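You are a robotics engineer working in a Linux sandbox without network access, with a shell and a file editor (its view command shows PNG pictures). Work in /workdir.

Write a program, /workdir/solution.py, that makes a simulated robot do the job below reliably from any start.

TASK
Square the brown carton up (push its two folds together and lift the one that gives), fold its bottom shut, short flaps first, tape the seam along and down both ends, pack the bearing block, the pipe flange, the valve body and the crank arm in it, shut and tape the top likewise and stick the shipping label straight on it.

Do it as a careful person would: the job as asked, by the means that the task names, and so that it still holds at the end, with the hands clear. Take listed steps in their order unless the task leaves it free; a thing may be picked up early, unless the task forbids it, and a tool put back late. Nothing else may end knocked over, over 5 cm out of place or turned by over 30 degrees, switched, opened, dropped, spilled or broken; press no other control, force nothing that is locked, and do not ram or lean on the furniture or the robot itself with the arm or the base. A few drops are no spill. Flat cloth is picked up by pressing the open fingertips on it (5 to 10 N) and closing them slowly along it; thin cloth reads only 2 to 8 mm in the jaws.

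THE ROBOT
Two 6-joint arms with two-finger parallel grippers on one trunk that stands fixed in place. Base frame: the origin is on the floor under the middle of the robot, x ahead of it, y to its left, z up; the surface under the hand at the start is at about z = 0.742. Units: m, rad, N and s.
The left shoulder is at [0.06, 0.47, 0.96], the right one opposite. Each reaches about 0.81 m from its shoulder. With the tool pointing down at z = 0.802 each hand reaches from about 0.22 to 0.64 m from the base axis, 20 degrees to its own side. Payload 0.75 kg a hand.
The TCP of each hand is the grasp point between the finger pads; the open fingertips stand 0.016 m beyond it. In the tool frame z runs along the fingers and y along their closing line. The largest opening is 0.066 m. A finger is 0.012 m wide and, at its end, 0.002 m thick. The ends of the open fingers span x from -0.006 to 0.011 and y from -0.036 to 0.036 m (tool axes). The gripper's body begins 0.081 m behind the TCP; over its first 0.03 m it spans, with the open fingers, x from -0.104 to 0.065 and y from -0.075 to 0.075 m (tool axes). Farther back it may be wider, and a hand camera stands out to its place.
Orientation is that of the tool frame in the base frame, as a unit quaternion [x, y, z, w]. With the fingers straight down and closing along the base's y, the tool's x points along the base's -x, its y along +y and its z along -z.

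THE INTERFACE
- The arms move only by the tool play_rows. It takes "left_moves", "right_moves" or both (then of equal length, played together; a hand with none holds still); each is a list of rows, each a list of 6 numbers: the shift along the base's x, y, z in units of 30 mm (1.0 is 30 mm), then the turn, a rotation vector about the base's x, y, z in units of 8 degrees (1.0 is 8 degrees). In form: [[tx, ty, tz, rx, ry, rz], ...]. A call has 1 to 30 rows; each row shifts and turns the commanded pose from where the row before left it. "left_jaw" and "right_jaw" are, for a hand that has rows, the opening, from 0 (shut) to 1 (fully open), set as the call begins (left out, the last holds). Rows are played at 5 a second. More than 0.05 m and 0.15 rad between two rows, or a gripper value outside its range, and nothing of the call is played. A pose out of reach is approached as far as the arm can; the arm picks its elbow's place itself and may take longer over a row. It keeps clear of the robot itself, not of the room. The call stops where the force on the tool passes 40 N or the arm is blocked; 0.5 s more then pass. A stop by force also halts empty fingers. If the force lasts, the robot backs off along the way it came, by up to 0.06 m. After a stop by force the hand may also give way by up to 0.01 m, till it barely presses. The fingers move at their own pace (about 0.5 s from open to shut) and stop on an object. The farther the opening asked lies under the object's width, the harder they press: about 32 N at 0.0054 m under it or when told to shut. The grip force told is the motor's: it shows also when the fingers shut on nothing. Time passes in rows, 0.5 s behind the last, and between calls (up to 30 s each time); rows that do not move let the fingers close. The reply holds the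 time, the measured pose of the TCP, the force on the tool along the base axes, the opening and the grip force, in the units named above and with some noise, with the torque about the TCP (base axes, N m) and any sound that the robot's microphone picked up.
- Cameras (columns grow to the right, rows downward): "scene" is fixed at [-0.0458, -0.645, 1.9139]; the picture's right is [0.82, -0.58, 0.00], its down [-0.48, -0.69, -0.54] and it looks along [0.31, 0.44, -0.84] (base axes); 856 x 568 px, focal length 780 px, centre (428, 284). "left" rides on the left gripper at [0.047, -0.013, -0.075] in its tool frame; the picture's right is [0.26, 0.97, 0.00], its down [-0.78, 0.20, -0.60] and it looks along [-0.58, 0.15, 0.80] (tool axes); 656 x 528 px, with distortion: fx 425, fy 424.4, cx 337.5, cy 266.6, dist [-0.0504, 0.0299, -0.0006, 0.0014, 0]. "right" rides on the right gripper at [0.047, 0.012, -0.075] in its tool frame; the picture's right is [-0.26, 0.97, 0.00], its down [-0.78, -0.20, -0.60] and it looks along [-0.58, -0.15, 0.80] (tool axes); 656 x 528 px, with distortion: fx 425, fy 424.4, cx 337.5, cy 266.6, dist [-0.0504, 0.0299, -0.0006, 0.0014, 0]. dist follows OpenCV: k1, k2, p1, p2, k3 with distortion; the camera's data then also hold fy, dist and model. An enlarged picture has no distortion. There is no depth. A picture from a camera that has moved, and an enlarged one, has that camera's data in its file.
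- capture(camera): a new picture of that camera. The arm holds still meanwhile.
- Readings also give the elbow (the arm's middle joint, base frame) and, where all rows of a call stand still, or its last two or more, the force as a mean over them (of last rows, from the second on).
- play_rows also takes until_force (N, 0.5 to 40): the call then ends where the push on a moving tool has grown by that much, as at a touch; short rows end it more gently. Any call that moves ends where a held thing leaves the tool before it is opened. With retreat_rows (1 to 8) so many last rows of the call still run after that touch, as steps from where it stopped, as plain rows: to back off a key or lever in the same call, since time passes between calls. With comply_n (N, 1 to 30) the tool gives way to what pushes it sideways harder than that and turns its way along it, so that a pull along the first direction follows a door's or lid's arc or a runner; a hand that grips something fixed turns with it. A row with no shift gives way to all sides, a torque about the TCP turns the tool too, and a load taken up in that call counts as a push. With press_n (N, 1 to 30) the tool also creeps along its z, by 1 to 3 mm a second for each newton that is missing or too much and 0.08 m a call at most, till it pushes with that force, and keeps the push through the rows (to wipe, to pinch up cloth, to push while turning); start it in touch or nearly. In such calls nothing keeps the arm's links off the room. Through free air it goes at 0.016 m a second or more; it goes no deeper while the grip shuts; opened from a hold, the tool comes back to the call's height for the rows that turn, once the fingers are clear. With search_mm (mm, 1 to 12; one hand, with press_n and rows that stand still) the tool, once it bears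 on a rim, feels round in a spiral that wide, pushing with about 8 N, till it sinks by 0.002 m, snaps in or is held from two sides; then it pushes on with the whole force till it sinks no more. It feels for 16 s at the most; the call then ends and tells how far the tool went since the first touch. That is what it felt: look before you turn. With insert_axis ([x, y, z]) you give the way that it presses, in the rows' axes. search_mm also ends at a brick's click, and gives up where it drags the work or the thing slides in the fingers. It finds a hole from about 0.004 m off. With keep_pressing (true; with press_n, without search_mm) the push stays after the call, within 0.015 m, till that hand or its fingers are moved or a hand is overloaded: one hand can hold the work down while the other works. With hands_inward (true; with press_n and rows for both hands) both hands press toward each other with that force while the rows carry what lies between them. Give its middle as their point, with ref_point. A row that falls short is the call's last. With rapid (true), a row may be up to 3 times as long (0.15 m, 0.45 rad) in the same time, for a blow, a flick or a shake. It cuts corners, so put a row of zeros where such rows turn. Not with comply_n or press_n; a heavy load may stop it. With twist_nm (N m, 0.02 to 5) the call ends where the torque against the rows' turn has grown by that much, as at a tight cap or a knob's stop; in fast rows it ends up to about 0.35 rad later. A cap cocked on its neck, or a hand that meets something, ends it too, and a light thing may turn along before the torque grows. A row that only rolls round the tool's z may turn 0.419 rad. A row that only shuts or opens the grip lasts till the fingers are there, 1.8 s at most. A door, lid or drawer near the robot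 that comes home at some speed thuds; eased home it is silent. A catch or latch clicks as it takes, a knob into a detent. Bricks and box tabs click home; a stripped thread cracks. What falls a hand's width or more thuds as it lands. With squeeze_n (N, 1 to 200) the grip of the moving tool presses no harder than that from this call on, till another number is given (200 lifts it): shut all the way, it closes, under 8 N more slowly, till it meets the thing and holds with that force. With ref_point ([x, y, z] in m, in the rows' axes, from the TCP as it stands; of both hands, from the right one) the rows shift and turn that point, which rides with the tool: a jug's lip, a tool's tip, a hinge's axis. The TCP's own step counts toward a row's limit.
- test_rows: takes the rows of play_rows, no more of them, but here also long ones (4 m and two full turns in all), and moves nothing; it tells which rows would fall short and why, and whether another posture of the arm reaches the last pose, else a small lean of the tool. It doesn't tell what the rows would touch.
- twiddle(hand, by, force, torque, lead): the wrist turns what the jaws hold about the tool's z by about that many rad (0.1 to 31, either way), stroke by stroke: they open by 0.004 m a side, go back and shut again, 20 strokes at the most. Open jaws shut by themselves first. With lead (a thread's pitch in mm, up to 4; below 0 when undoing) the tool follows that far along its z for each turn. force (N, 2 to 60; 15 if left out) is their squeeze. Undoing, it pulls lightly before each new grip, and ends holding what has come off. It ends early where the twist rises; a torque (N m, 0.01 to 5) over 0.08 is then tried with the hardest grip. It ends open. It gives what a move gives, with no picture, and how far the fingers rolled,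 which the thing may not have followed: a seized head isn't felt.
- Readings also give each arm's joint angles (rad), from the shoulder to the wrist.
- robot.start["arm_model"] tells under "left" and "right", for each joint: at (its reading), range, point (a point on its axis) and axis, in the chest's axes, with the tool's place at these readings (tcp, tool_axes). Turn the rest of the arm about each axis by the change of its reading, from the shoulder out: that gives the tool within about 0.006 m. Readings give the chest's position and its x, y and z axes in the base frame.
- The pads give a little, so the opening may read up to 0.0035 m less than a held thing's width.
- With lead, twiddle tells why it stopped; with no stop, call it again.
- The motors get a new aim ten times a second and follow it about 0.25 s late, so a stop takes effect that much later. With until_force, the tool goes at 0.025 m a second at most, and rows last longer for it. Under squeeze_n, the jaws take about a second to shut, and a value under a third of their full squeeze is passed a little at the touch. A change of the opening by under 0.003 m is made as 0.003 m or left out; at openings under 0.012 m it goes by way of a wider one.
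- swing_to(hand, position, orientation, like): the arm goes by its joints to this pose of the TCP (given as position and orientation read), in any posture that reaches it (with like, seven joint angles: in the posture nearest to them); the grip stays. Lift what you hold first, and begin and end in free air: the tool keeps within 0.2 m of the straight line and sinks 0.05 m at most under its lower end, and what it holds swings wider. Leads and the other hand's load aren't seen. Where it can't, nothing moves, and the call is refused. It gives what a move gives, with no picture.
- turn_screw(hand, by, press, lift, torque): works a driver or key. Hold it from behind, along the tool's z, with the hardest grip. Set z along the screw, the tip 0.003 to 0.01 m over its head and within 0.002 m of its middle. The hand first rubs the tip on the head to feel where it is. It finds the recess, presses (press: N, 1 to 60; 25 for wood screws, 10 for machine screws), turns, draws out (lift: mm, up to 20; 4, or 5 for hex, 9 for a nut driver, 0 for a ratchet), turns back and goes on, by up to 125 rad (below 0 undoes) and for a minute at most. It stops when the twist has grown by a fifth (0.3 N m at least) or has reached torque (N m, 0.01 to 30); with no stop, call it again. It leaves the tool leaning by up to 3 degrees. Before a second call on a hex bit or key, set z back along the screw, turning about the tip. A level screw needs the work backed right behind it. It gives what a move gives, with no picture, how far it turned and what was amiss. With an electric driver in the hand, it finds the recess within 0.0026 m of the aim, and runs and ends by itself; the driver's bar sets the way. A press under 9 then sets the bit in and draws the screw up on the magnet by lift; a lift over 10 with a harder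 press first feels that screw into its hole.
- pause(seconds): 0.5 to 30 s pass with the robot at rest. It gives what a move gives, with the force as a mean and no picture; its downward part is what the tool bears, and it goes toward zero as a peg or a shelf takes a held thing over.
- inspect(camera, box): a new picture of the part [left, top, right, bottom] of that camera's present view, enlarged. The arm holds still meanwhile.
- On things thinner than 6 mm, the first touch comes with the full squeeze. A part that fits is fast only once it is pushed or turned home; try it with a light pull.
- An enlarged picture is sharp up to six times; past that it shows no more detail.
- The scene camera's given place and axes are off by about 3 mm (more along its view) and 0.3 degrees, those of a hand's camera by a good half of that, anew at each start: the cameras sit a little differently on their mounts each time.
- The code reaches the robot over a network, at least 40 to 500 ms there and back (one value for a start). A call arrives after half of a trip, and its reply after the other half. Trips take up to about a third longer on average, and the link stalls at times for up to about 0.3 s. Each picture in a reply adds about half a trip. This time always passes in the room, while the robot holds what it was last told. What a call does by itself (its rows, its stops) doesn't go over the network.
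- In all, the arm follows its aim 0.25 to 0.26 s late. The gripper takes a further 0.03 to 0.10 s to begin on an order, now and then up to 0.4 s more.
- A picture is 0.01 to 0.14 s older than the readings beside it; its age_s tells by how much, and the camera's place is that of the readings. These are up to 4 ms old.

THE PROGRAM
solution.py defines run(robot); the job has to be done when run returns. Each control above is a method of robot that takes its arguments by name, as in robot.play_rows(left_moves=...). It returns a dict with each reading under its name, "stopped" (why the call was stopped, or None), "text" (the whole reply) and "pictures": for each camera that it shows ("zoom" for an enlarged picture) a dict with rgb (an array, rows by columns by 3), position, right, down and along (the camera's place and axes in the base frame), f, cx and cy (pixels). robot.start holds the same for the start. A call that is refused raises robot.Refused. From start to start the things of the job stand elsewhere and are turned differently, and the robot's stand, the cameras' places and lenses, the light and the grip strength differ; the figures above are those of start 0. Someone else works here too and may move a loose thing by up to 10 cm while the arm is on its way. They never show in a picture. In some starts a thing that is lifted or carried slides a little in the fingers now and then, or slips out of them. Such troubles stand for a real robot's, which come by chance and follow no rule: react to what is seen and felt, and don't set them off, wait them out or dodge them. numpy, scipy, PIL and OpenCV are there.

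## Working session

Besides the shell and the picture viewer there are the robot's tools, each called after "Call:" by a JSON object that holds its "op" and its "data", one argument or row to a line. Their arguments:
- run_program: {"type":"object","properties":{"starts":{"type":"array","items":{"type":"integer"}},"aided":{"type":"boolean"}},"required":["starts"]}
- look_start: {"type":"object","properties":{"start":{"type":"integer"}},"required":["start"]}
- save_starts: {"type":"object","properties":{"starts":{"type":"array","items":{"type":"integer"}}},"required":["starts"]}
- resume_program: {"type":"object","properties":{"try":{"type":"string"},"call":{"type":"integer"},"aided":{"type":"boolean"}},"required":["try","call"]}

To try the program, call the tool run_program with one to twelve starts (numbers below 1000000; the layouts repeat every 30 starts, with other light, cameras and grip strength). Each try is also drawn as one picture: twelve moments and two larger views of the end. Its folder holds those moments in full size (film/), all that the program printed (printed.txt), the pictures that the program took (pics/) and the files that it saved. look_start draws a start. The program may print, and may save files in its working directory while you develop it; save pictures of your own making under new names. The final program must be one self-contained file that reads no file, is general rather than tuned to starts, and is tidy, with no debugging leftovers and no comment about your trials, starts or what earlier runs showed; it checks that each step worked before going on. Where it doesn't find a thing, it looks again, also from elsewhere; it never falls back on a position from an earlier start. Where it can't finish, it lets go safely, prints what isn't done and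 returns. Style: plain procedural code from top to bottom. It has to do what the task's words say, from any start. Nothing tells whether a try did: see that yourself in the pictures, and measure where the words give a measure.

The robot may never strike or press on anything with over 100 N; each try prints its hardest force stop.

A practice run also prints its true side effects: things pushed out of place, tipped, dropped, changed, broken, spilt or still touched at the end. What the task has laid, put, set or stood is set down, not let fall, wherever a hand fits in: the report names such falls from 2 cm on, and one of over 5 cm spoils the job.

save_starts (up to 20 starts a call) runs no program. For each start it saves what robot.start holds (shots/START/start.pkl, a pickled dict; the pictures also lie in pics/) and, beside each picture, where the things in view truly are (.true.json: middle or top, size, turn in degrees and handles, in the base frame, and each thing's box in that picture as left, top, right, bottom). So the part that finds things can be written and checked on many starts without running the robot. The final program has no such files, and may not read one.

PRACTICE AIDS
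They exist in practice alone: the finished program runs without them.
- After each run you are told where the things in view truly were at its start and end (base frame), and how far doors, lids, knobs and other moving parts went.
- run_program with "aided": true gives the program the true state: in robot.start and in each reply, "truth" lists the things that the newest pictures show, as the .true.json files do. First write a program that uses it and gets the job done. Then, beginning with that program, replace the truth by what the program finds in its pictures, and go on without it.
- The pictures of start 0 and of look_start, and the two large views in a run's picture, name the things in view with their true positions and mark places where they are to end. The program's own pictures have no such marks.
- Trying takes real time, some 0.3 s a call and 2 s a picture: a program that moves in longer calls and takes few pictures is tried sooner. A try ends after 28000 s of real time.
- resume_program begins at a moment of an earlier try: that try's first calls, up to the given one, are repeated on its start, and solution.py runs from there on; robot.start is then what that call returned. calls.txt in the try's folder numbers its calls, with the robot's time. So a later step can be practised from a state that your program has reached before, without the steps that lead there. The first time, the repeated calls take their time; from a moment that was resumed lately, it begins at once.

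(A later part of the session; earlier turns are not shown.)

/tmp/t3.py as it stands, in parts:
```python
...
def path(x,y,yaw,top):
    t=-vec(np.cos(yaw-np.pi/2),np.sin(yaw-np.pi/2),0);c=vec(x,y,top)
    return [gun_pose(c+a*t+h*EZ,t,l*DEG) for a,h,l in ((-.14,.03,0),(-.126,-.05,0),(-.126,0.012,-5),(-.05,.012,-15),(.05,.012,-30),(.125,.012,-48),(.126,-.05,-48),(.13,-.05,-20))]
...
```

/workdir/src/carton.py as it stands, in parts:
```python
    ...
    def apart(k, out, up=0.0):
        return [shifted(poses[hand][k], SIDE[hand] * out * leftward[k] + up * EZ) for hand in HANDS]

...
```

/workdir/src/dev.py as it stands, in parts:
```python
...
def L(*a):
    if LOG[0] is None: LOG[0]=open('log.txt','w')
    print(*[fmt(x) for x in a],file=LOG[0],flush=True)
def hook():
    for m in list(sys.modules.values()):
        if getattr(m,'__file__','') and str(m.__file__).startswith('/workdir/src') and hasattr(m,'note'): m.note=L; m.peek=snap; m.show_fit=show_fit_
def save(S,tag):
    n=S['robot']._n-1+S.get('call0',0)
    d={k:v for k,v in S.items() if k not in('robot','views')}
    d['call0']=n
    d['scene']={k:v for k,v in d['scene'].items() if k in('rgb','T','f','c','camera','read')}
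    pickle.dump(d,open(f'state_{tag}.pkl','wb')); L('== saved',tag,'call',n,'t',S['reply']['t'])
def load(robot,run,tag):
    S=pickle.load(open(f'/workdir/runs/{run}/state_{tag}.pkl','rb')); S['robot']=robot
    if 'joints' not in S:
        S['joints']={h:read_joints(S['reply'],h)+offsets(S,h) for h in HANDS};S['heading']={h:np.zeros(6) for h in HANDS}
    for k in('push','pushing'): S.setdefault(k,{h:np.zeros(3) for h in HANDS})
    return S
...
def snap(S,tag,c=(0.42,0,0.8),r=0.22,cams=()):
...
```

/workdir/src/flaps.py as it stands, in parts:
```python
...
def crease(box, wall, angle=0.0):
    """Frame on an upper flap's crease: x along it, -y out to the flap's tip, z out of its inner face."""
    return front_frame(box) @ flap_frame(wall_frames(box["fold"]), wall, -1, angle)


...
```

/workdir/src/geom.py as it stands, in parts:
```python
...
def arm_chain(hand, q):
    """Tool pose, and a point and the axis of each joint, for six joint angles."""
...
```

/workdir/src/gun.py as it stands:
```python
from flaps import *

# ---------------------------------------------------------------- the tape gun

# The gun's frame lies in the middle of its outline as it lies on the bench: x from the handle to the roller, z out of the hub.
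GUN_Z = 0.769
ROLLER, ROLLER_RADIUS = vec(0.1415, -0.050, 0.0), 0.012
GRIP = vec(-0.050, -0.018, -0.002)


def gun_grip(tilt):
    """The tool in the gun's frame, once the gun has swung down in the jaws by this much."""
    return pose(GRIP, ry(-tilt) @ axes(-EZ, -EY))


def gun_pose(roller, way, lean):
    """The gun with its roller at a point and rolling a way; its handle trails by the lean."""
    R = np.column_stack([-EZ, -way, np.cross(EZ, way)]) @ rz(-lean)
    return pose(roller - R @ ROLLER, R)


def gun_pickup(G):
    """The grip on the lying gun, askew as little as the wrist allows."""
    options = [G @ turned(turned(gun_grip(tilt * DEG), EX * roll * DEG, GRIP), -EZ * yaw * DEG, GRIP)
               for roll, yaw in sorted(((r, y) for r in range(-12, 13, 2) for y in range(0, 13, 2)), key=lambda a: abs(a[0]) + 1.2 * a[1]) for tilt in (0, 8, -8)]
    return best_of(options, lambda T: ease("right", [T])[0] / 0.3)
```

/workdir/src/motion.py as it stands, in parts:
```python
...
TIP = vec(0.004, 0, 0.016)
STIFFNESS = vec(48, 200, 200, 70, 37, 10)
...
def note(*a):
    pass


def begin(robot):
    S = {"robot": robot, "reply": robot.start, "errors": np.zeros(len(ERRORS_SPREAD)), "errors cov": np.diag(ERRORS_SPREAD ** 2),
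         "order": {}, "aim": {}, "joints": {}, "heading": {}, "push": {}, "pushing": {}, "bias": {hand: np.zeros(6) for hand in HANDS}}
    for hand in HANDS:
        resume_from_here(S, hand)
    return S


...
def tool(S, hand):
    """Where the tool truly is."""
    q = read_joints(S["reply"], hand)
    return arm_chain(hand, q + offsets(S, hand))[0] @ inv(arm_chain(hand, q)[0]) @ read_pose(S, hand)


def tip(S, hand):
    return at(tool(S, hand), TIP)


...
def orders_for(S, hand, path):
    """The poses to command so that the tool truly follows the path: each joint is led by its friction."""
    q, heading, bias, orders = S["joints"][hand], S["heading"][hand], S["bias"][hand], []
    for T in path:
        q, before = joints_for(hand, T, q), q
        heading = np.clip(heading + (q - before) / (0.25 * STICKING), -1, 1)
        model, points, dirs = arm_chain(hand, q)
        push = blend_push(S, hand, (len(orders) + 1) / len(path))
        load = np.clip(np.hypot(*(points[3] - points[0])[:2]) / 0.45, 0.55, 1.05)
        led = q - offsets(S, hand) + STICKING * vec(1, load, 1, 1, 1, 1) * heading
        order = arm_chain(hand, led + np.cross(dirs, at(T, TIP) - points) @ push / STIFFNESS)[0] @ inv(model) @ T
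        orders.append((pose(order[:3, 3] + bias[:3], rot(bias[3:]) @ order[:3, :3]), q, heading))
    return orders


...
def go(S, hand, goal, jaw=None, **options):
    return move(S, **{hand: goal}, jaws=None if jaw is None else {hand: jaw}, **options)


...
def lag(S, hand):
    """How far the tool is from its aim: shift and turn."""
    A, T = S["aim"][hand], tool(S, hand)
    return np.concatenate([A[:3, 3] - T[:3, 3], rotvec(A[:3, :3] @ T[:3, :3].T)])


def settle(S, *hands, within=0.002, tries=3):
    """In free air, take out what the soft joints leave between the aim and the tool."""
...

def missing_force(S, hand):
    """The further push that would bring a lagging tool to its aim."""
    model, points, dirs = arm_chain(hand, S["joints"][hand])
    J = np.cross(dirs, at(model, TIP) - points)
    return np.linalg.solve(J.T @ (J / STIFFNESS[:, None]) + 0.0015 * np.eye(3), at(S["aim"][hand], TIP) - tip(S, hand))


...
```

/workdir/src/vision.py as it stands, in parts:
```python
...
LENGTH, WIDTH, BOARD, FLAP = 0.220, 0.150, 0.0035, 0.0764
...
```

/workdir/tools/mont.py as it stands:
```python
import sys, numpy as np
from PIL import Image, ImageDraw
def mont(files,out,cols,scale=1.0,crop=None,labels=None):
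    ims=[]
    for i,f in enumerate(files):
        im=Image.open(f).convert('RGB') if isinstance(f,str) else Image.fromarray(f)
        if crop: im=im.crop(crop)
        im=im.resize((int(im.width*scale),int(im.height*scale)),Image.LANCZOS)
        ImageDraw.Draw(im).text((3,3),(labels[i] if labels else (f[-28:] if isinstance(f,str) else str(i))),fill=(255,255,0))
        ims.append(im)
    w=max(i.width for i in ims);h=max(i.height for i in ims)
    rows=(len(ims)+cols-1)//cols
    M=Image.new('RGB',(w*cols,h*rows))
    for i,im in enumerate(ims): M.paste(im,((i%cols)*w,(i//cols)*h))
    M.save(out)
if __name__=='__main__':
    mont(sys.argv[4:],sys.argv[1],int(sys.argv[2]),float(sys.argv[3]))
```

```bash
cd /workdir; cat src/vision.py src/survey.py
```

```text
from geom import *

# ---------------------------------------------------------------- pictures

# The calibration: shift and turn of the scene camera, then for each arm six joint offsets and its camera's shift and turn.
ERRORS_AT = {"left": 6, "right": 18}
ARM_SPREAD = np.concatenate([vec(0.8, 0.5, 0.6, 2.5, 2.0, 2.5) * DEG, np.full(3, 0.002), np.full(3, 0.2 * DEG)])
ERRORS_SPREAD = np.concatenate([np.full(3, 0.004), np.full(3, 0.3 * DEG), ARM_SPREAD, ARM_SPREAD])
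BOX_CORNERS = np.array([[i, j, k] for i in (0, 1) for j in (0, 1) for k in (0, 1)], float)
BOX_EDGES = [(a, a + b) for a in range(8) for b in (1, 2, 4) if not a & b]


def block(low, high):
    return np.asarray(low, float) + BOX_CORNERS * (np.asarray(high, float) - low)


def make_view(S, camera, picture, reply):
    """A picture without distortion, with its camera's true pose and a mask of what the robot hides."""
    rgb = picture["rgb"]
    f, cx, cy = float(picture["f"]), float(picture["cx"]), float(picture["cy"])
    if "dist" in picture:
        K = np.array([[f, 0, cx], [0, picture["fy"], cy], [0, 0, 1]])
        rgb = cv2.undistort(rgb, K, np.asarray(picture["dist"], float), None,
                            np.array([[f, 0, cx], [0, f, cy], [0, 0, 1]]))
    u, _, vt = np.linalg.svd(np.column_stack([picture["right"], picture["down"], picture["along"]]))
    soft = cv2.GaussianBlur(rgb.astype(np.float32), (0, 0), 0.7)
    log = np.log(soft + 6)
    view = {"camera": camera, "rgb": rgb, "soft": soft, "f": f, "c": vec(cx, cy), "read": pose(picture["position"], u @ vt),
            "red": log[..., 0] - log[..., 1], "blue": log[..., 2] - log[..., 1], "light": log[..., 1],
            "jitter": np.repeat([0.0005, 0.0008] if camera == "scene" else [0.001, 0.004], 3)}
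    if camera != "scene":
        view["joints"] = read_joints(reply, camera)
    view["T"] = camera_pose(view, S["errors"])[0]
    hidden = np.zeros(rgb.shape[:2], np.uint8)
    for hand in HANDS:
        k = ERRORS_AT[hand]
        solids = robot_solids(hand, read_joints(reply, hand) + S["errors"][k:k + 6], reply[hand + "_grip_width"])
        for solid in solids[:2] if hand == camera else solids:
            paint(hidden, view, solid)
    view["hidden"] = cv2.dilate(hidden, np.ones((9, 9), np.uint8))
    return view


def read_joints(reply, hand):
    return np.delete(np.array(reply[hand + "_joint angles"], float), 2)


def project(view, points, T=None):
    T = view["T"] if T is None else T
    q = (np.asarray(points, float) - T[:3, 3]) @ T[:3, :3]
    return q[..., :2] / np.maximum(q[..., 2:], 0.005) * view["f"] + view["c"]


def back_project(view, pixels, z):
    rays = np.concatenate([(np.asarray(pixels, float) - view["c"]) / view["f"], np.ones(np.shape(pixels)[:-1] + (1,))], -1)
    rays = rays @ view["T"][:3, :3].T
    return view["T"][:3, 3] + rays * ((z - view["T"][2, 3]) / rays[..., 2:])


def paint(mask, view, points, T=None, value=1):
    """Fill the outline of a convex solid, cut off just in front of the camera."""
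    T = view["T"] if T is None else T
    depth = (points - T[:3, 3]) @ T[:3, 2] - 0.012
    if depth.max() <= 0:
        return
    if depth.min() < 0:
        a, b, da, db = points[depth > 0], points[depth <= 0], depth[depth > 0], depth[depth <= 0]
        share = (da[:, None] / (da[:, None] - db[None]))[..., None]
        points = np.vstack([a, (a[:, None] + share * (b[None] - a[:, None])).reshape(-1, 3)])
    uv = np.clip(project(view, points, T), -30000, 30000)
    cv2.fillConvexPoly(mask, cv2.convexHull(np.round(uv * 8).astype(np.int32)), value, cv2.LINE_8, 3)


def sample(image, uv):
    uv = np.asarray(uv, np.float32)
    flat = uv.reshape(-1, 1, 2)
    parts = [cv2.remap(image, flat[i:i + 30000], None, cv2.INTER_LINEAR, borderMode=cv2.BORDER_REPLICATE)
             for i in range(0, len(flat), 30000)]
    return np.concatenate(parts).reshape(uv.shape[:-1] + image.shape[2:])


def ramp(x, low, high):
    return np.clip((x - low) / (high - low), 0, 1).astype(np.float32)


def colour(view, name):
    if name not in view:
        r, b = view["red"], view["blue"]
        if name == "card":
            view[name] = ramp(r - b, 0.18, 0.42) * ramp(r, 0.0, 0.1)
        elif name == "not bench":
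            view[name] = ramp(r, -0.32, -0.12)
    return view[name]


def finger_solids(width):
    solids = []
    for s in (1, -1):
        tip = block((-0.002, -0.001, 0.017), (0.011, 0.004, 0.017))[::2]
        root = block((-0.020, -0.001, -0.060), (0.028, 0.028, -0.060))[::2]
        solids.append((np.vstack([tip, root]) + vec(0, width / 2, 0)) * vec(1, s, 1))
    return solids


def outline_samples(view, T, solids, spacing):
    """Points on the outline of a set of blocks: corner numbers, the share between them and the outward normal."""
    h, w = view["hidden"].shape
    mask = np.zeros((h, w), np.uint8)
    for solid in solids:
        paint(mask, view, solid, T)
    corners = solids.reshape(-1, 3)
    ahead = (corners - T[:3, 3]) @ T[:3, 2] > 0.02
    uv = project(view, corners, T)
    found = []
    for k in range(len(solids)):
        own = uv[8 * k:8 * k + 8]
        for a, b in BOX_EDGES:
            d = own[b] - own[a]
            length = np.hypot(*d)
            if length < spacing or not (ahead[8 * k + a] and ahead[8 * k + b]):
                continue
            n = vec(d[1], -d[0]) / length
            off = ((own - own[a]) @ n)[ahead[8 * k:8 * k + 8]]
            if off.max() > 1e-3:
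                if off.min() < -1e-3:
                    continue
                n = -n
            count = min(int(length / spacing), 200)
            share = (np.arange(count) + 0.5) / count
            found.append(np.column_stack([np.full(count, 8 * k + a), np.full(count, 8 * k + b), share, np.tile(n, (count, 1))]))
    if not found:
        return np.zeros((0, 5))
    s = np.vstack(found)
    p = project(view, edge_points(corners, s), T)
    keep = (p[:, 0] > 4) & (p[:, 0] < w - 5) & (p[:, 1] > 4) & (p[:, 1] < h - 5)
    s, p = s[keep], p[keep]
    keep = np.ones(len(s), bool)
    for step in (1.8, 3.5):
        q = np.round(p + step * s[:, 3:]).astype(int)
        keep &= mask[q[:, 1], q[:, 0]] == 0
    q = np.round(p).astype(int)
    return s[keep & (view["hidden"][q[:, 1], q[:, 0]] == 0)]


def edge_points(corners, s):
    a, b = corners[s[:, 0].astype(int)], corners[s[:, 1].astype(int)]
    return a + s[:, 2:3] * (b - a)


def find_edges(view, name, p, n, span):
    """Along each normal, the offset of the nearest clear step from the colour to anything else, and its strength."""
    steps = np.arange(-int(span) - 3, int(span) + 3.01, 1.0)
    line = p[:, None] + steps[None, :, None] * n[:, None]
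    score = sample(colour(view, name), line)
    hidden = sample(view["hidden"].astype(np.float32), line)
    fall = (score[:, :-6] + score[:, 1:-5] + score[:, 2:-4] - score[:, 4:-2] - score[:, 5:-1] - score[:, 6:]) / 3
    fall *= (hidden[:, :-6] + hidden[:, 6:]) < 0.01
    best = np.argmax(fall * (1 - 0.35 * np.abs(steps[3:-3]) / span), 1)
    strength = fall[np.arange(len(p)), best]
    offset = steps[3:-3][best]
    fine = np.arange(-3, 3.01, 0.5)
    rgb = sample(view["soft"], p[:, None] + (offset[:, None] + fine)[..., None] * n[:, None])
    slope = np.linalg.norm(rgb[:, 2:] - rgb[:, :-2], axis=2) ** 3 + 1e-6
    return offset + (slope @ fine[1:-1]) / slope.sum(1), strength


def camera_pose(view, errors):
    """Where the camera truly is, and how each calibration number shifts and turns it."""
    J = np.zeros((6, len(errors)))
    if view["camera"] == "scene":
        J[:, :6] = np.eye(6)
        T = view["read"]
        return pose(T[:3, 3] + errors[:3], rot(errors[3:6]) @ T[:3, :3]), J
    hand, k = view["camera"], ERRORS_AT[view["camera"]]
    tool, points, dirs = arm_chain(hand, view["joints"] + errors[k:k + 6])
    mount = inv(arm_chain(hand, view["joints"])[0]) @ view["read"]
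    T = tool @ pose(mount[:3, 3] + errors[k + 6:k + 9], rot(errors[k + 9:k + 12]) @ mount[:3, :3])
    J[:3, k:k + 6] = np.cross(dirs, T[:3, 3] - points).T
    J[3:, k:k + 6] = dirs.T
    J[:3, k + 6:k + 9] = J[3:, k + 9:k + 12] = tool[:3, :3]
    return T, J


def fit_outlines(S, model, start, sigma, views, spans=(24, 14, 8, 5, 4), spacing=6, learn=False):
    """Fit the numbers of a model to the outlines seen in the views; model(x) is a list of (colour, blocks).

    Returns the numbers, their spread and, for each view, the count of outline points and of those that agree
    with the picture. With learn, the calibration is fitted along with the model and kept."""
    start, sigma = np.asarray(start, float), np.asarray(sigma, float)
    n, m = len(start), len(S["errors"]) if learn else 0
    centre = np.concatenate([start, S["errors"][:m], np.zeros(6 * len(views))])
    prior = np.diag(np.concatenate([sigma, np.ones(m)] + [v["jitter"] for v in views]) ** -2.0)
    prior[n:n + m, n:n + m] = np.linalg.inv(S["errors cov"])[:m, :m]
    z, H, counts = centre.copy(), prior, np.zeros((len(views), 2), int)
    for span in spans:
        groups = model(z[:n])
        nudged = [model(z[:n] + 1e-3 * sigma * e) for e in np.eye(n)]
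        rows, misses, trusts, owners = [], [], [], []
        for i, view in enumerate(views):
            T, chain = camera_pose(view, z[n:n + m] if learn else S["errors"])
            own = slice(n + m + 6 * i, n + m + 6 * i + 6)
            T = view["T"] = pose(T[:3, 3] + z[own][:3], rot(z[own][3:]) @ T[:3, :3])
            for g, (name, solids) in enumerate(groups):
                s = outline_samples(view, T, solids, spacing)
                if not len(s):
                    continue
                X = edge_points(solids.reshape(-1, 3), s)
                p, normal = project(view, X), s[:, 3:]
                offset, strength = find_edges(view, name, p, normal, span * max(1.0, view["f"] / 1100))
                depth = (X - T[:3, 3]) @ T[:3, 2]
                slope = np.column_stack([normal * view["f"], -np.sum(normal * (p - view["c"]), 1)]) / depth[:, None] @ T[:3, :3].T
                J = np.zeros((len(s), len(z)))
                for k in range(n):
                    J[:, k] = np.sum(slope * (edge_points(nudged[k][g][1].reshape(-1, 3), s) - X), 1) / (1e-3 * sigma[k])
                J[:, own] = -np.hstack([slope, np.cross(X - T[:3, 3], slope)])
                J[:, n:n + m] = J[:, own] @ chain[:, :m]
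                coarse = max(1.0, view["f"] / 1100)
                rows.append(J / coarse)
                misses.append(-offset / coarse)
                trusts.append(ramp(strength, 0.2, 0.5))
                owners.append(np.full(len(s), i))
        if not rows:
            break
        J, r, trust, owner = np.vstack(rows), np.concatenate(misses), np.concatenate(trusts), np.concatenate(owners)
        step = np.zeros(len(z))
        for scale in np.maximum(span / vec(1.5, 2.5, 3.5, 4.5), 0.8):
            weight = trust / (1 + ((r + J @ step) / scale) ** 2) ** 2 / (4 * scale ** 2)
            H = J.T @ (weight[:, None] * J) + prior
            step = -np.linalg.solve(H, J.T @ (weight * r) + prior @ (z - centre))
        z = z + step
        good = (np.abs(r + J @ step) < 2.0) & (trust > 0.3)
        counts = np.array([[np.sum(owner == i), np.sum(good[owner == i])] for i in range(len(views))])
    cov = np.linalg.inv(H)
    if learn:
        S["errors"], S["errors cov"] = z[n:n + m], cov[n:n + m, n:n + m]
    return z[:n], np.sqrt(np.diag(cov)[:n]), counts


def ground_map(view, image, z, xs, ys):
    """An image of the view laid on the level z, and where that level is seen."""
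    X, Y = np.meshgrid(xs, ys, indexing="ij")
    points = np.stack([X, Y, np.full_like(X, z)], -1)
    uv = project(view, points).astype(np.float32)
    seen = cv2.remap(1 - view["hidden"], uv, None, cv2.INTER_NEAREST) > 0
    seen &= (points - view["T"][:3, 3]) @ view["T"][:3, 2] > 0.03
    return cv2.remap(image, uv, None, cv2.INTER_LINEAR), seen


def robot_solids(hand, q, width):
    """Rough blocks round an arm, for telling which parts of a picture it hides."""
    tool, points, dirs = arm_chain(hand, q)
    solids = [at(tool, s) for s in finger_solids(width)]
    solids.append(at(tool, block((-0.045, -0.078, -0.125), (0.045, 0.078, -0.058))))
    solids.append(at(tool, block((-0.125, -0.030, -0.150), (0.070, 0.035, -0.060))))
    solids.append(at(tool, block((-0.050, -0.045, -0.230), (0.045, 0.045, -0.110))))
    for a, b in ((points[1], points[2]), (points[2], points[3])):
        solids.append(at(pose(a, axes(b - a, dirs[1])), block((-0.06, -0.05, -0.04), (0.045, 0.05, np.linalg.norm(b - a) + 0.02))))
    solids.append(shoulder(hand) + block((-0.10, -0.10, -0.13), (0.10, 0.10, 0.03)))
    return solids


# ---------------------------------------------------------------- the carton

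LENGTH, WIDTH, BOARD, FLAP = 0.220, 0.150, 0.0035, 0.0764
HALF_LONG, HALF_SHORT = 0.0506, 0.0468
WALLS = ("front", "right", "back", "left")


def wall_frames(fold):
    """Frames on the walls' inner faces: x along the wall, y towards the top flaps, z into the carton.

    The carton's own frame lies in the middle of the front wall's inner face."""
    frames, T = {}, pose((-LENGTH / 2, 0, 0))
    for k, wall in enumerate(WALLS):
        size = WIDTH if k % 2 else LENGTH
        frames[wall] = T @ pose((size / 2, 0, 0))
        T = T @ pose((size, 0, 0), ry(-(np.pi - fold if k % 2 else fold)))
    return frames


def flap_frame(frames, wall, end, angle):
    """Frame on a flap's crease, with end * y running out to its tip; end is -1 for the bottom, 1 for the top."""
    half = HALF_SHORT if wall in ("left", "right") else HALF_LONG
    return frames[wall] @ pose((0, end * half, -BOARD / 2), rot(EX * end * angle))


def carton_solids(T, fold, flaps):
    frames, solids = wall_frames(fold), []
    for k, wall in enumerate(WALLS):
        size, half = (WIDTH / 2, HALF_SHORT) if k % 2 else (LENGTH / 2, HALF_LONG)
        solids.append(at(T @ frames[wall], block((-size, -half, -BOARD), (size, half, 0))))
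        for end in (-1, 1):
            solids.append(at(T @ flap_frame(frames, wall, end, flaps.get((wall, end), 0.0)),
                             block((-size + 0.0025, 0, -BOARD / 2), (size - 0.0025, end * FLAP, BOARD / 2))))
    return np.array(solids)
from motion import *

# ---------------------------------------------------------------- the flat carton and the calibration

FLAT_FOLD = 2 * DEG
MAT_SIZE = vec(0.304, 0.423)
GRID_X, GRID_Y = np.arange(0.10, 0.80, 0.004), np.arange(-0.55, 0.45, 0.004)


def lying(x, y, yaw):
    """The carton on its front wall; at yaw 0 its top flaps point away from the robot."""
    return pose((x, y, MAT_Z + BOARD), rz(yaw - np.pi / 2))


def best_rectangle(score, size, yaws):
    """Middle, yaw and mean score of the rectangle that covers the most of a ground map."""
    best, cell = (-np.inf,), GRID_X[1] - GRID_X[0]
    reach_ = int(np.hypot(*size) / 2 / cell) + 1
    X, Y = np.mgrid[-reach_:reach_ + 1, -reach_:reach_ + 1] * cell
    for yaw in yaws:
        inside = (np.abs(X * np.cos(yaw) + Y * np.sin(yaw)) < size[0] / 2) & (np.abs(Y * np.cos(yaw) - X * np.sin(yaw)) < size[1] / 2)
        total = cv2.filter2D(score, -1, inside.astype(np.float32) / inside.sum(), borderType=cv2.BORDER_CONSTANT)
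        i, j = np.unravel_index(np.argmax(total), total.shape)
        if total[i, j] > best[0]:
            best = (total[i, j], vec(GRID_X[i], GRID_Y[j]), yaw)
    return best[1], best[2], best[0]


def mean_map(views, name, z):
    total, count = np.zeros((len(GRID_X), len(GRID_Y)), np.float32), 0
    for view in views:
        image, seen = ground_map(view, colour(view, name), z, GRID_X, GRID_Y)
        total, count = total + (2 * image - 1) * seen, count + seen
    return (total / np.maximum(count, 1)).astype(np.float32)


def flat_model(x):
    return [("card", carton_solids(lying(*x[:3]), FLAT_FOLD, {}))]


def guess_flat(views):
    middle, yaw, score = best_rectangle(mean_map(views, "card", 0.75), (0.25, 0.37), np.arange(-60, 61, 3) * DEG)
    return vec(*(middle + WIDTH / 2 * vec(-np.sin(yaw), np.cos(yaw))), yaw), score


def viewing_pose(hand, target, distance, R):
    """The pose with these axes at which the free part of the hand's picture is centred on the target."""
    s = SIDE[hand]
    return pose(target - R @ (unit(vec(-0.42, 0.08 * s, 0.88)) * distance + vec(0.047, -0.012 * s, -0.075)), R)


def survey_poses(hand, target):
    s, poses = SIDE[hand], []
    for tilt, towards, yaw, distance in ((15, 50, -75, 0.40), (35, 20, -100, 0.36), (10, 70, -25, 0.40), (40, 85, -40, 0.33),
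                                         (25, 60, 25, 0.38), (20, 45, 70, 0.36)):
        T = viewing_pose(hand, target, distance, leaning(tilt * DEG, -s * towards * DEG, np.pi / 2 + s * yaw * DEG))
        T[0, 3], T[2, 3] = np.clip(T[0, 3], 0.22, 0.5), max(T[2, 3], 0.92)
        while reach(hand, T) > 0.57:
            T = shifted(T, 0.01 * unit((shoulder(hand) - T[:3, 3]) * vec(1, 1, 0)))
        poses.append(T)
    return poses


def survey(S):
    """Find the flat carton and calibrate the cameras and the joints on it and on the mat."""
    first = [make_view(S, camera, picture, S["reply"]) for camera, picture in S["robot"].start["pictures"].items()]
    move(S, parked("left"), parked("right"), jaws={"left": JAW, "right": JAW})
    S["scene"] = look(S, "scene")
    x, score = guess_flat(first + [S["scene"]])
    note("guess", x, score)
    middle = at(lying(*x), (WIDTH / 2, 0, 0))
    views = [look_closely(S, middle + block((-0.2, -0.27, 0), (0.2, 0.27, 0)))]
    for hand in HANDS:
        for T in survey_poses(hand, middle):
            go(S, hand, T)
            rest(S)
            views.append(look(S, hand))
        go(S, hand, parked(hand))
    S["views"] = views
    return calibrate(S, views, x)


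def calibrate(S, views, x):
    spread = S["errors cov"]
    x, _, counts = fit_outlines(S, flat_model, x, (0.02, 0.02, 0.08), views, (50, 40, 30, 20, 12, 8, 5), 8, learn=True)
    note("carton", x, counts.T)
    mat = best_rectangle(mean_map(views, "not bench", MAT_Z), MAT_SIZE, [0.0])
    S["errors cov"] = spread
    x, sd, counts = fit_outlines(S, flat_model, x, (0.02, 0.02, 0.08), views, (8, 5, 4, 4), learn=True)
    note("carton", x, sd, counts.T, mat)
    note("errors", S["errors"][:6], S["errors"][6:12] / DEG, S["errors"][12:15], S["errors"][18:24] / DEG, S["errors"][24:27])
    S["flat"] = x
    return x
```

```bash
cd /workdir; cat src/square.py; cat tools/last.sh; cat runs/044_start8/log.txt | cut -c1-260; ls runs/044_start8
```

```text
from survey import *

# ---------------------------------------------------------------- squaring up

FOLD_LIMIT = 135 * DEG
# Tilt, bearing of the fingers and bearing of their closing line, as the left hand turns out of the rising wall's way.
LEFT_TURNS = vec((25, 31, -14), (24, 45, 30), (19, 80, 65), (12, 90, 90)) * DEG


def wedge_point(grip):
    """The end of the outer finger's pad, with the jaws open: the wedge that takes a fold at its hinge line."""
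    return vec(0.004, SIDE[grip["hand"]] * (-1 if grip["rolled"] else 1) * JAW / 2, 0.016)


def wedge(S, grip):
    return at(inv(grip["frame"]), at(tool(S, grip["hand"]), wedge_point(grip)))


def wedge_pose(grip, u, z, tilt, towards, closing, out=0.0):
    R = grip["frame"][:3, :3] @ ry(-SIDE[grip["hand"]] * out) @ leaning(tilt, towards, closing + (0.0 if grip["rolled"] else np.pi))
    return pose(at(grip["frame"], (u, grip["v"], z)) - R @ wedge_point(grip), R)


def upper_fold(left, fold):
    """Where the fold that gives lies, for the other one at u = left."""
    return vec(left + LENGTH + WIDTH * np.cos(fold), BOARD + WIDTH * np.sin(fold))


def turn_poses(grip, u):
    return [wedge_pose(grip, u - back, 0.001, *turn) for turn, back in zip(LEFT_TURNS, (0, 0.002, 0.004, 0.004))]


def stop_pose(grip, u, z, fold):
    """The left hand as a stop at the lower fold, leaning away as far as the rising wall needs."""
    return wedge_pose(grip, u, z, *LEFT_TURNS[-1], max(0.0, fold - (42 if grip["rolled"] else 54) * DEG))


def lifting_pose(grip, u, z, fold=0.0):
    return wedge_pose(grip, u, z, 18 * DEG, np.pi, 0.0, max(0.0, fold - 60 * DEG) / 4)


def squaring_grips(frame):
    """Where along its fold each hand takes it, and the way round that suits its arm best."""
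    grips = []
    for hand, v in (("left", np.clip(0.15 * frame[0, 0], -0.03, 0.03)), ("right", -0.03)):
        ways = [{"hand": hand, "frame": frame, "v": v, "rolled": rolled} for rolled in (False, True)]
        for grip in ways:
            if hand == "left":
                grip["poses"] = turn_poses(grip, -0.117) + [stop_pose(grip, u, 0.01, a * DEG) for u, a in ((-0.09, 55), (-0.06, 70), (-0.03, 84))]
            else:
                grip["poses"] = [lifting_pose(grip, *upper_fold(u, a * DEG), a * DEG) for u, a in ((-0.11, 0), (-0.02, 84), (-0.02, 135))]
        grips.append(max(ways, key=lambda grip: ease(hand, grip["poses"])[0]))
        note("grip", hand, ease(hand, grips[-1]["poses"])[0], grips[-1]["rolled"])
    return grips


def squeeze_folds(S, low, high, fold, force, down=0.0):
    """Set both hands to push along the line between the two folds."""
    along = low["frame"][:3, :3] @ unit(np.insert(upper_fold(0, fold), 1, high["v"] - low["v"]))
    force = min(force, strongest_push(S, "right", along))
    S["push"] = {"left": min(0.7 * force, strongest_push(S, "left", along) * 0.8) * along * vec(1, 1, 0) - down * EZ, "right": -force * along}


def spare(S, low, high, fold):
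    """By how much the wedges stand farther apart than the folds would at this angle."""
    span = np.linalg.norm(wedge(S, high) - wedge(S, low))
    return span - np.hypot(np.linalg.norm(upper_fold(0, fold) - (0, BOARD)), high["v"] - low["v"])


def slide_onto_fold(S, high, start, end, level):
    """Bring the right wedge in level, putting its height right on the way."""
    S["push"]["right"] = np.zeros(3)
    go(S, "right", lifting_pose(high, start, level), step=0.008)
    for u in np.arange(start - 0.005, end, -0.005):
        go(S, "right", lifting_pose(high, u, level), step=0.005)
        note("glide", wedge(S, high) * 1000, level * 1000)
        S["bias"]["right"][2] += np.clip(0.55 * (level - wedge(S, high)[2]), -0.003, 0.003)


def break_open(S, low, high, mat):
    """Push the flat carton's folds together at their hinge lines and lift the right one. Returns whether it gave."""
    for height in (0.0092, 0.0078, 0.0106, 0.0092):
        stop = wedge(S, low)[0]
        slide_onto_fold(S, high, min(stop + 0.412, 0.292), stop + 0.366, mat + height)
        u, _, z = wedge(S, high)
        squeeze_folds(S, low, high, FLAT_FOLD, 18.0, 9.0)
        move(S, turn_poses(low, stop)[0], [lifting_pose(high, u, z)] * 3)
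        before = spare(S, low, high, FLAT_FOLD)
        move(S, turn_poses(low, stop)[0], lifting_pose(high, u - 0.002, z + 0.028), step=0.004)
        shrunk = before - spare(S, low, high, FLAT_FOLD)
        note("lifted", height, S["push"]["right"], wedge(S, low) * 1000, wedge(S, high) * 1000, before * 1000, shrunk * 1000)
        peek(S, "lifted")
        if abs(before) < 0.008 and 0.001 < shrunk < 0.005:
            return True
        squeeze_folds(S, low, high, FLAT_FOLD, 3.0, 9.0)
        move(S, turn_poses(low, stop)[0], lifting_pose(high, u, z), step=0.005)
        if abs(before) > 0.008 or shrunk > 0.005:
            break
    return False


def raise_walls(S, low, high, fold):
    """Go on pushing the folds together till the walls stand upright, shoving the carton clear of the left side's things."""
    stop = wedge(S, low)[0]
    over = wedge(S, high)[2] - upper_fold(0, fold)[1]

    def lifted(angle, shift=0.0):
        return lifting_pose(high, *upper_fold(stop + 0.005 + shift, angle) + (0, over), angle)

    before = spare(S, low, high, fold)
    squeeze_folds(S, low, high, 38 * DEG, 6.0, 4.0)
    move(S, stop_pose(low, stop, 0.001, 0.0), [lifted(a) for a in np.linspace(fold, 38 * DEG, 4)[1:]], step=0.006)
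    note("38", wedge(S, low) * 1000, wedge(S, high) * 1000, before, spare(S, low, high, 38 * DEG))
    peek(S, "38")
    if abs(spare(S, low, high, 38 * DEG) - before) > 0.009:
        squeeze_folds(S, low, high, fold, 3.0, 4.0)
        move(S, stop_pose(low, stop, 0.001, 0.0), lifted(fold), step=0.008)
        return False
    squeeze_folds(S, low, high, 84 * DEG, 4.0)
    steps = [(a * DEG, 0.095 * (a - 38) / 46) for a in np.linspace(38, 84, 7)[1:]]
    move(S, [stop_pose(low, stop + shift, 0.007, a) for a, shift in steps], [lifted(a, shift) for a, shift in steps], step=0.008)
    note("84", wedge(S, low) * 1000, wedge(S, high) * 1000)
    peek(S, "84")
    return True


def overbend(S, low, high):
    """The right wedge alone takes the creases as far as they go, since they spring back, and lets them return."""
    turn, corner, left = high["frame"][:3, :3], wedge(S, high), wedge(S, low)[0] + 0.008
    fold = np.arccos(np.clip((corner[0] - left - LENGTH) / WIDTH, -1, 1))
    over = corner[2] - upper_fold(left, fold)[1]

    def sweep(start, end, press, drive):
        radial = turn @ vec(np.cos(end), 0, np.sin(end))
        S["push"]["right"] = -press * radial + drive * np.cross(radial, turn[:, 1])
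        go(S, "right", [lifting_pose(high, *upper_fold(left, a) + (0, over), a) for a in np.linspace(start, end, 5)[1:]], step=0.008)
        note("sweep", end / DEG, wedge(S, high) * 1000, S["reply"]["right_contact_force"])

    sweep(fold, 90 * DEG, 12.0, 1.5)
    S["push"]["left"] = np.zeros(3)
    go(S, "left", [shifted(S["aim"]["left"], k * turn @ vec(-0.04, 0, 0.07)) for k in (1, 3)])
    peek(S, "off")
    sweep(90 * DEG, 102 * DEG, 8.0, 1.5)
    sweep(102 * DEG, 116 * DEG, 1.0, 1.5)
    peek(S, "116")
    sweep(116 * DEG, FOLD_LIMIT, 0.0, 3.0)
    peek(S, "135")
    rest(S, 30)
    peek(S, "135")
    sweep(FOLD_LIMIT, 95 * DEG, 0.0, 0.0)
    go(S, "right", [shifted(S["aim"]["right"], turn @ vec(0.06, 0, up)) for up in (0.002, 0.06)], step=0.012)
    peek(S, "free")


def push_square(S, T, fold):
    """One go at squaring the carton that lies at T with its walls at this angle."""
    low, high = squaring_grips(T @ pose((0, 0, -BOARD)))
    flat = fold < 8 * DEG
    left, corner = turn_poses(low, -LENGTH / 2 - 0.007)[0 if flat else -1], upper_fold(-LENGTH / 2, fold)
    right, up = lifting_pose(high, corner[0] + 0.032, 0.0 if flat else corner[1]), 0.10 * EZ
    travel(S, [shifted(left, up)] + low["poses"][0 if flat else 3:], [shifted(right, up)] + high["poses"], jaws={"left": JAW, "right": JAW})
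    move(S, [shifted(left, 0.02 * EZ), shifted(left, 0.01 * EZ)], [shifted(right, 0.02 * EZ), shifted(right, 0.01 * EZ)], step=0.02)
    settle(S, "left")
    S["push"]["left"] = -9 * EZ
    go(S, "left", left, step=0.004)
    if flat:
        feel(S, "right", -EZ, 0.024)
        note("mat", wedge(S, high) * 1000)
        if not break_open(S, low, high, wedge(S, high)[2]):
            return
        fold = 12.5 * DEG
        squeeze_folds(S, low, high, fold, 10.0, 6.0)
        move(S, turn_poses(low, wedge(S, low)[0])[1:], S["aim"]["right"], turn=0.1)
        peek(S, "spun")
    else:
        slide_onto_fold(S, high, corner[0] + 0.032, wedge(S, low)[0] + corner[0] + LENGTH / 2, corner[1] - 0.002)
    if raise_walls(S, low, high, fold):
        overbend(S, low, high)
#!/bin/bash
# usage: last.sh [run] [glob] [cols] [scale] : log + montage of newest run
d=${1:-$(ls -d /workdir/runs/* | tail -1)}; [ -d "$d" ] || d=/workdir/runs/$1; echo $d
cut -c1-${W:-330} $d/log.txt | tail -${N:-60}
cd $d; f=$(ls ${2:-s_*.png} 2>/dev/null); [ -n "$f" ] && python3 /workdir/tools/mont.py /tmp/m.png ${3:-3} ${4:-0.6} $f
exit 0
[0.5344, -0.3954, 0.9668] [0.4704, -0.393, 1.0369]
[[0.6691, -0.0, 0.7431, -0.0585], [-0.0, -1.0, 0.0, -0.0196], [0.7431, 0.0, -0.6691, -0.0044], [0.0, 0.0, 0.0, 1.0]]
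[0.3221, [0.3323, 0.2276, 1.2408, 0.5511, 1.1764, -0.8922]] [0.525, 0.5856, 0.5756, 0.5843, 0.5266, 0.5295, 0.5111]
over carton [0.435, 0.051, 0.868] 156.0 90 fbf=90.3 ftf=4.4 kbf=90.3 kw=87.6 lbf=90 rbf=90.1 rw=92.4
    [['red tape gun', [0.538, -0.215, 1.052], 94]] model [0.5443, -0.2181, 1.055] roller -0.1623 0.1137 -0.0101 lag [-7.0177, -2.8658, 8.6336] [-0.3, -0.5, -9.3] []
beside carton [0.435, 0.051, 0.868] 156.0 90 fbf=90.3 ftf=4.4 kbf=90.3 kw=87.6 lbf=90 rbf=90.1 rw=92.4
    [['red tape gun', [0.582, -0.104, 1.014], 90]] model [0.5884, -0.1051, 1.0182] roller -0.1471 0.0003 -0.0445 lag [-1.1083, 0.4854, -0.5931] [-20.2, -10.9, -12.8] []
== saved beside call 224 t 351.5
press carton [0.434, 0.052, 0.869] 156.0 90 fbf=90.3 ftf=4.5 kbf=90.3 kw=87.6 lbf=90 rbf=90.1 rw=92.4
    [['red tape gun', [0.558, -0.085, 1.013], 90]] model [0.5622, -0.0859, 1.0164] roller -0.1168 -0.0027 -0.0468 lag [7.8671, -11.1101, 1.4576] [22.9, 8.8, 1.1] []
corner carton [0.434, 0.052, 0.869] 156.0 90 fbf=90.3 ftf=4.5 kbf=90.3 kw=87.6 lbf=90 rbf=90.1 rw=92.4
    [['red tape gun', [0.55, -0.078, 1.062], 91]] model [0.5533, -0.0797, 1.0647] roller -0.1142 -0.0057 -0.0009 lag [10.5727, -13.4743, -4.3642] [-10.7, -11.8, -12.7] ['heard: rip']
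top carton [0.431, 0.05, 0.87] 155.0 90 fbf=90.3 ftf=3.4 kbf=90.3 kw=87.6 lbf=90 rbf=90.1 rw=92.4
    [['red tape gun', [0.521, -0.084, 1.064], 89]] model [0.5215, -0.0856, 1.0669] roller -0.1036 0.0182 -0.002 lag [-20.3541, 17.1085, 14.647] [22.6, 8.9, 3.5] ['heard: rip']
mid carton [0.426, 0.043, 0.872] 153.0 91 fbf=90.3 kbf=90.3 kw=87.6 lbf=90 rbf=90 rw=92.4
    [['red tape gun', [0.496, -0.079, 1.07], 80]] model [0.4914, -0.0757, 1.068] roller -0.0767 0.0217 -0.0016 lag [-34.514, 26.797, 14.5618] [24.7, 8.0, 2.3] []
== saved mid call 233 t 363.5
calls.txt
film
film.png
log.txt
pics
printed.txt
s_034_over.png
s_035_beside.png
s_036_press.png
s_037_corner.png
s_038_top.png
s_039_mid.png
solution.py
state_beside.pkl
state_mid.pkl
```

```bash
cd /workdir
python3 tools/mont.py /tmp/m.png 2 0.9 runs/044_start8/s_036_press.png runs/044_start8/s_037_corner.png runs/044_start8/s_038_top.png runs/044_start8/s_039_mid.png; cat runs/044_start8/printed.txt | tail -30
```

```text
(no output)
```

View /tmp/m.png

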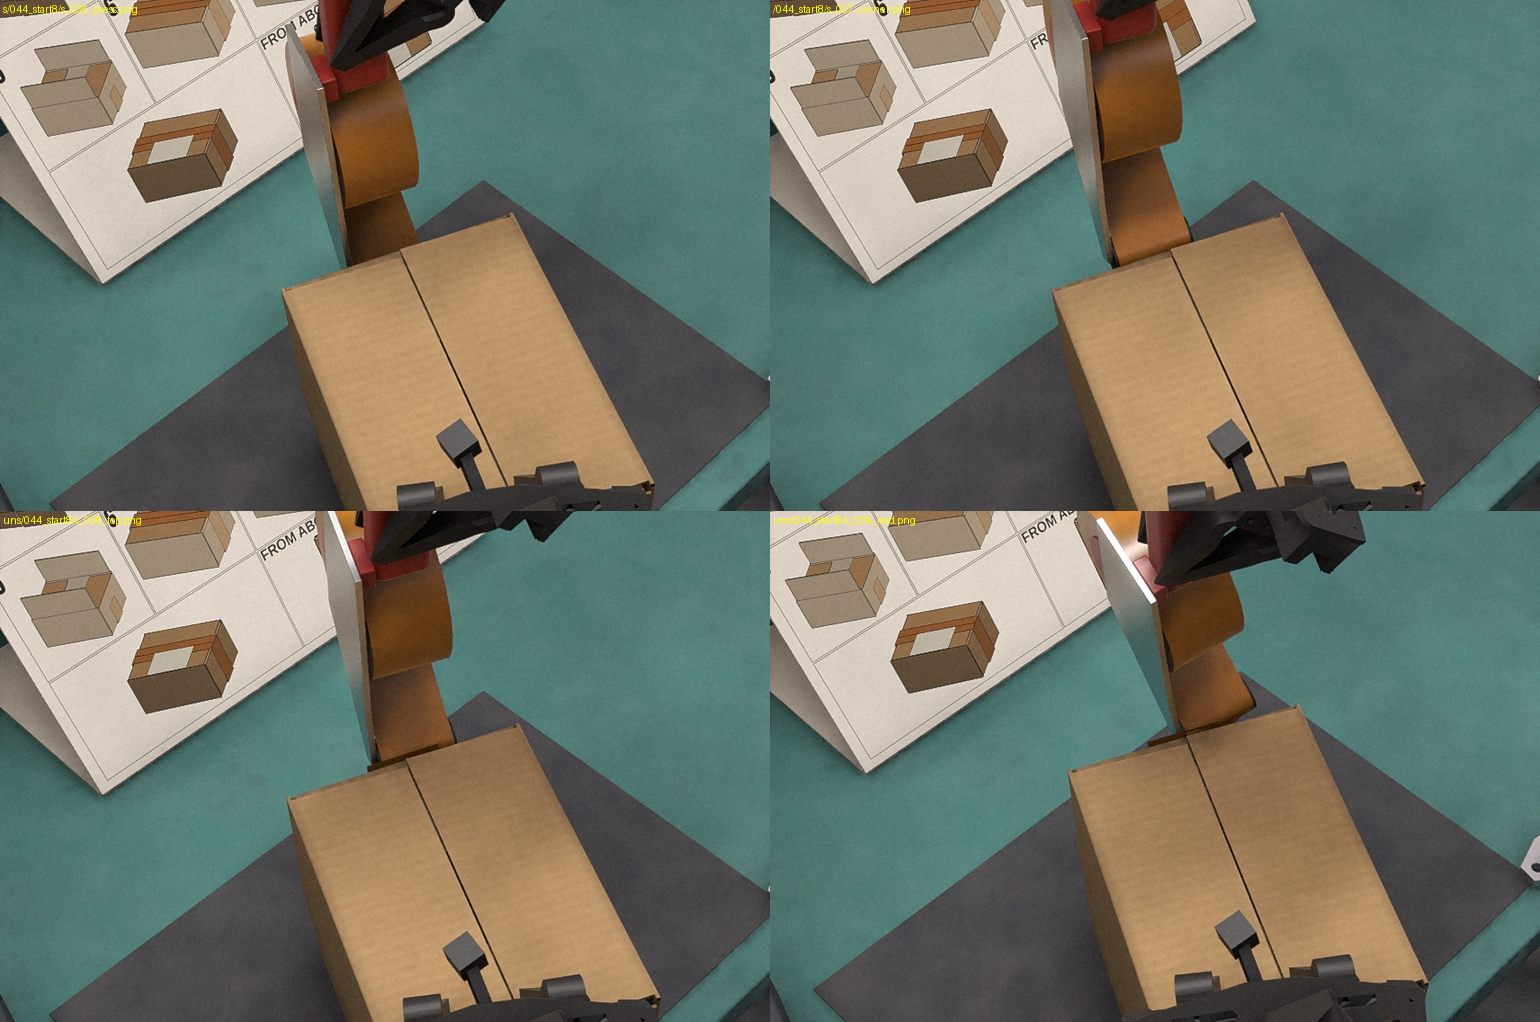

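```bash
cd /workdir; python3 - <<'E'
import re
p='src/motion.py'; s=open(p).read()
s=s.replace('''"push": {}, "pushing": {}, "bias": {hand: np.zeros(6) for hand in HANDS}}''','''"push": {}, "pushing": {}, "bias": {},
         "point": {hand: TIP for hand in HANDS}, "load": {hand: (TIP, 0.0) for hand in HANDS}}''')
s=s.replace('''        order = arm_chain(hand, led + np.cross(dirs, at(T, TIP) - points) @ push / STIFFNESS)[0] @ inv(model) @ T
''','''        middle, weight = S["load"][hand]
        torques = np.cross(dirs, at(T, S["point"][hand]) - points) @ push + np.cross(dirs, at(T, middle) - points)[:, 2] * weight
        order = arm_chain(hand, led + torques / STIFFNESS)[0] @ inv(model) @ T
''')
s=s.replace('''def missing_force(S, hand):
    """The further push that would bring a lagging tool to its aim."""
    model, points, dirs = arm_chain(hand, S["joints"][hand])
    J = np.cross(dirs, at(model, TIP) - points)
    return np.linalg.solve(J.T @ (J / STIFFNESS[:, None]) + 0.0015 * np.eye(3), at(S["aim"][hand], TIP) - tip(S, hand))
''','''def point_lag(S, hand):
    return at(S["aim"][hand], S["point"][hand]) - at(tool(S, hand), S["point"][hand])


def missing_force(S, hand, behind=None):
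    """The further push that would bring a lagging tool to its aim."""
    model, points, dirs = arm_chain(hand, S["joints"][hand])
    J = np.cross(dirs, at(model, S["point"][hand]) - points)
    return np.linalg.solve(J.T @ (J / STIFFNESS[:, None]) + 0.0015 * np.eye(3), point_lag(S, hand) if behind is None else behind)
''')
open(p,'w').write(s)
p='src/dev.py'; s=open(p).read()
s=s.replace('''    return S
def truth''','''    S.setdefault('point',{h:TIP for h in HANDS});S.setdefault('load',{h:(TIP,0.0) for h in HANDS})
    return S
def truth''')
open(p,'w').write(s)
E
cat >> src/gun.py <<'E'


GUN_WEIGHT, GUN_MIDDLE = 3.6, vec(0.025, -0.005, -0.003)
END = LENGTH / 2 + BOARD


def heard(S, sound):
    return any(sound in line for line in S["reply"]["text"].split("\n") if line.startswith("heard"))


def roller_marks(*legs):
    """Marks of the roller (place along the seam, height over the top, lean, turn of the way it presses) at most 12 mm apart."""
    marks = []
    for a, b in zip(legs, legs[1:]):
        count = int(np.ceil(max(np.hypot(*np.subtract(b, a)[:2]) / 0.012, abs(b[3] - a[3]) / 30) - 1e-6))
        marks += [np.add(a, np.subtract(b, a) * (k + 1) / count) for k in range(count)]
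    return marks


def roll_along(S, run, marks, press):
    """Roll the gun through the marks: it bears on the card with a set force, and pushes as hard as it takes to keep to its line."""
    way, side = run["way"], np.cross(EZ, run["way"])
    for a, h, lean, turn in marks:
        normal = np.cos(turn * DEG) * way - np.sin(turn * DEG) * EZ
        ahead = np.cross(normal, side)
        S["push"]["right"] = press * normal + run["drag"] * ahead + run["aside"] * side
        roller = run["top"] + a * way + h * EZ + (run["depth"] - ROLLER_RADIUS) * normal
        if go(S, "right", gun_pose(roller, way, lean * DEG) @ run["grip"], step=0.007, turn=0.05):
            return False
        behind = point_lag(S, "right")
        extra = missing_force(S, "right", behind - normal * (behind @ normal))
        note("roll", a, h, lean, turn, "lag", vec(behind @ ahead, behind @ side, behind @ normal) * 1000, lag(S, "right")[3:] / DEG, run["drag"], run["aside"], run["depth"] * 1000, heard(S, "rip"))
        run["depth"] = np.clip(run["depth"] - 0.6 * behind @ normal, -0.010, 0.010)
        run["drag"] = np.clip(run["drag"] + 0.6 * extra @ ahead, -2.0, 12.0)
        run["aside"] = np.clip(run["aside"] + 0.6 * extra @ side, -4.0, 4.0)
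    return True
E
cat > solution.py <<'E'
import sys; sys.path[:0]=['/workdir/src','/workdir/tools']
from gun import *
from dev import *
hook()
def run(robot):
    S=load(robot,'044_start8','beside')
    box=S['box'];box['place']=vec(.4045,-.0175,66*DEG)
    Hd=S['Hd']
    way=-crease(box,'front')[:3,0];c=vec(*box['place'][:2],0.921)
    run={'way':way,'top':c,'grip':Hd,'depth':0.0,'drag':0.0,'aside':0.0}
    def gk(tag,p,r=0.13):
        rr=snap(S,tag,c=p,r=r)
        g=[t for t in rr['truth'] if 'tape' in t['name']]
        Gm=tool(S,'right')@inv(Hd);ro=at(Gm,ROLLER)-c
        L('   ',[(t['name'],t['centre'],t.get('tilt')) for t in g],'model',Gm[:3,3],'roller',ro@way,ro@np.cross(EZ,way),ro[2])
    S['bias']['right']=np.zeros(6)
    S['point']['right']=at(inv(Hd),ROLLER);S['load']['right']=(at(inv(Hd),GUN_MIDDLE),GUN_WEIGHT)
    go(S,'right',[gun_pose(c-(END+.03)*way-.045*EZ,way,0)@Hd]*2,step=0.004)
    L(point_lag(S,'right'));settle(S,'right');L(S['bias']['right'])
    go(S,'right',gun_pose(c-(END+.014)*way-.045*EZ,way,0)@Hd,step=0.004)
    roll_along(S,run,[(-END,-.045,0,0)]*2,4.0)
    run['drag']=2.0
    roll_along(S,run,roller_marks((-END,-.045,0,0),(-END,0,-3,0)),4.0)
    gk('corner',c-0.1*way)
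    roll_along(S,run,roller_marks((-END,0,-3,0),(-END,0,-3,90),(-.09,0,-3,90)),4.0)
    gk('top',c-0.1*way)
    roll_along(S,run,roller_marks((-.09,0,-3,90),(-.02,0,-3,90)),6.0)
    gk('mid',c-0.06*way,0.2)
    S['run']=run
    save(S,'mid')
E
```

```text
(no output)
```

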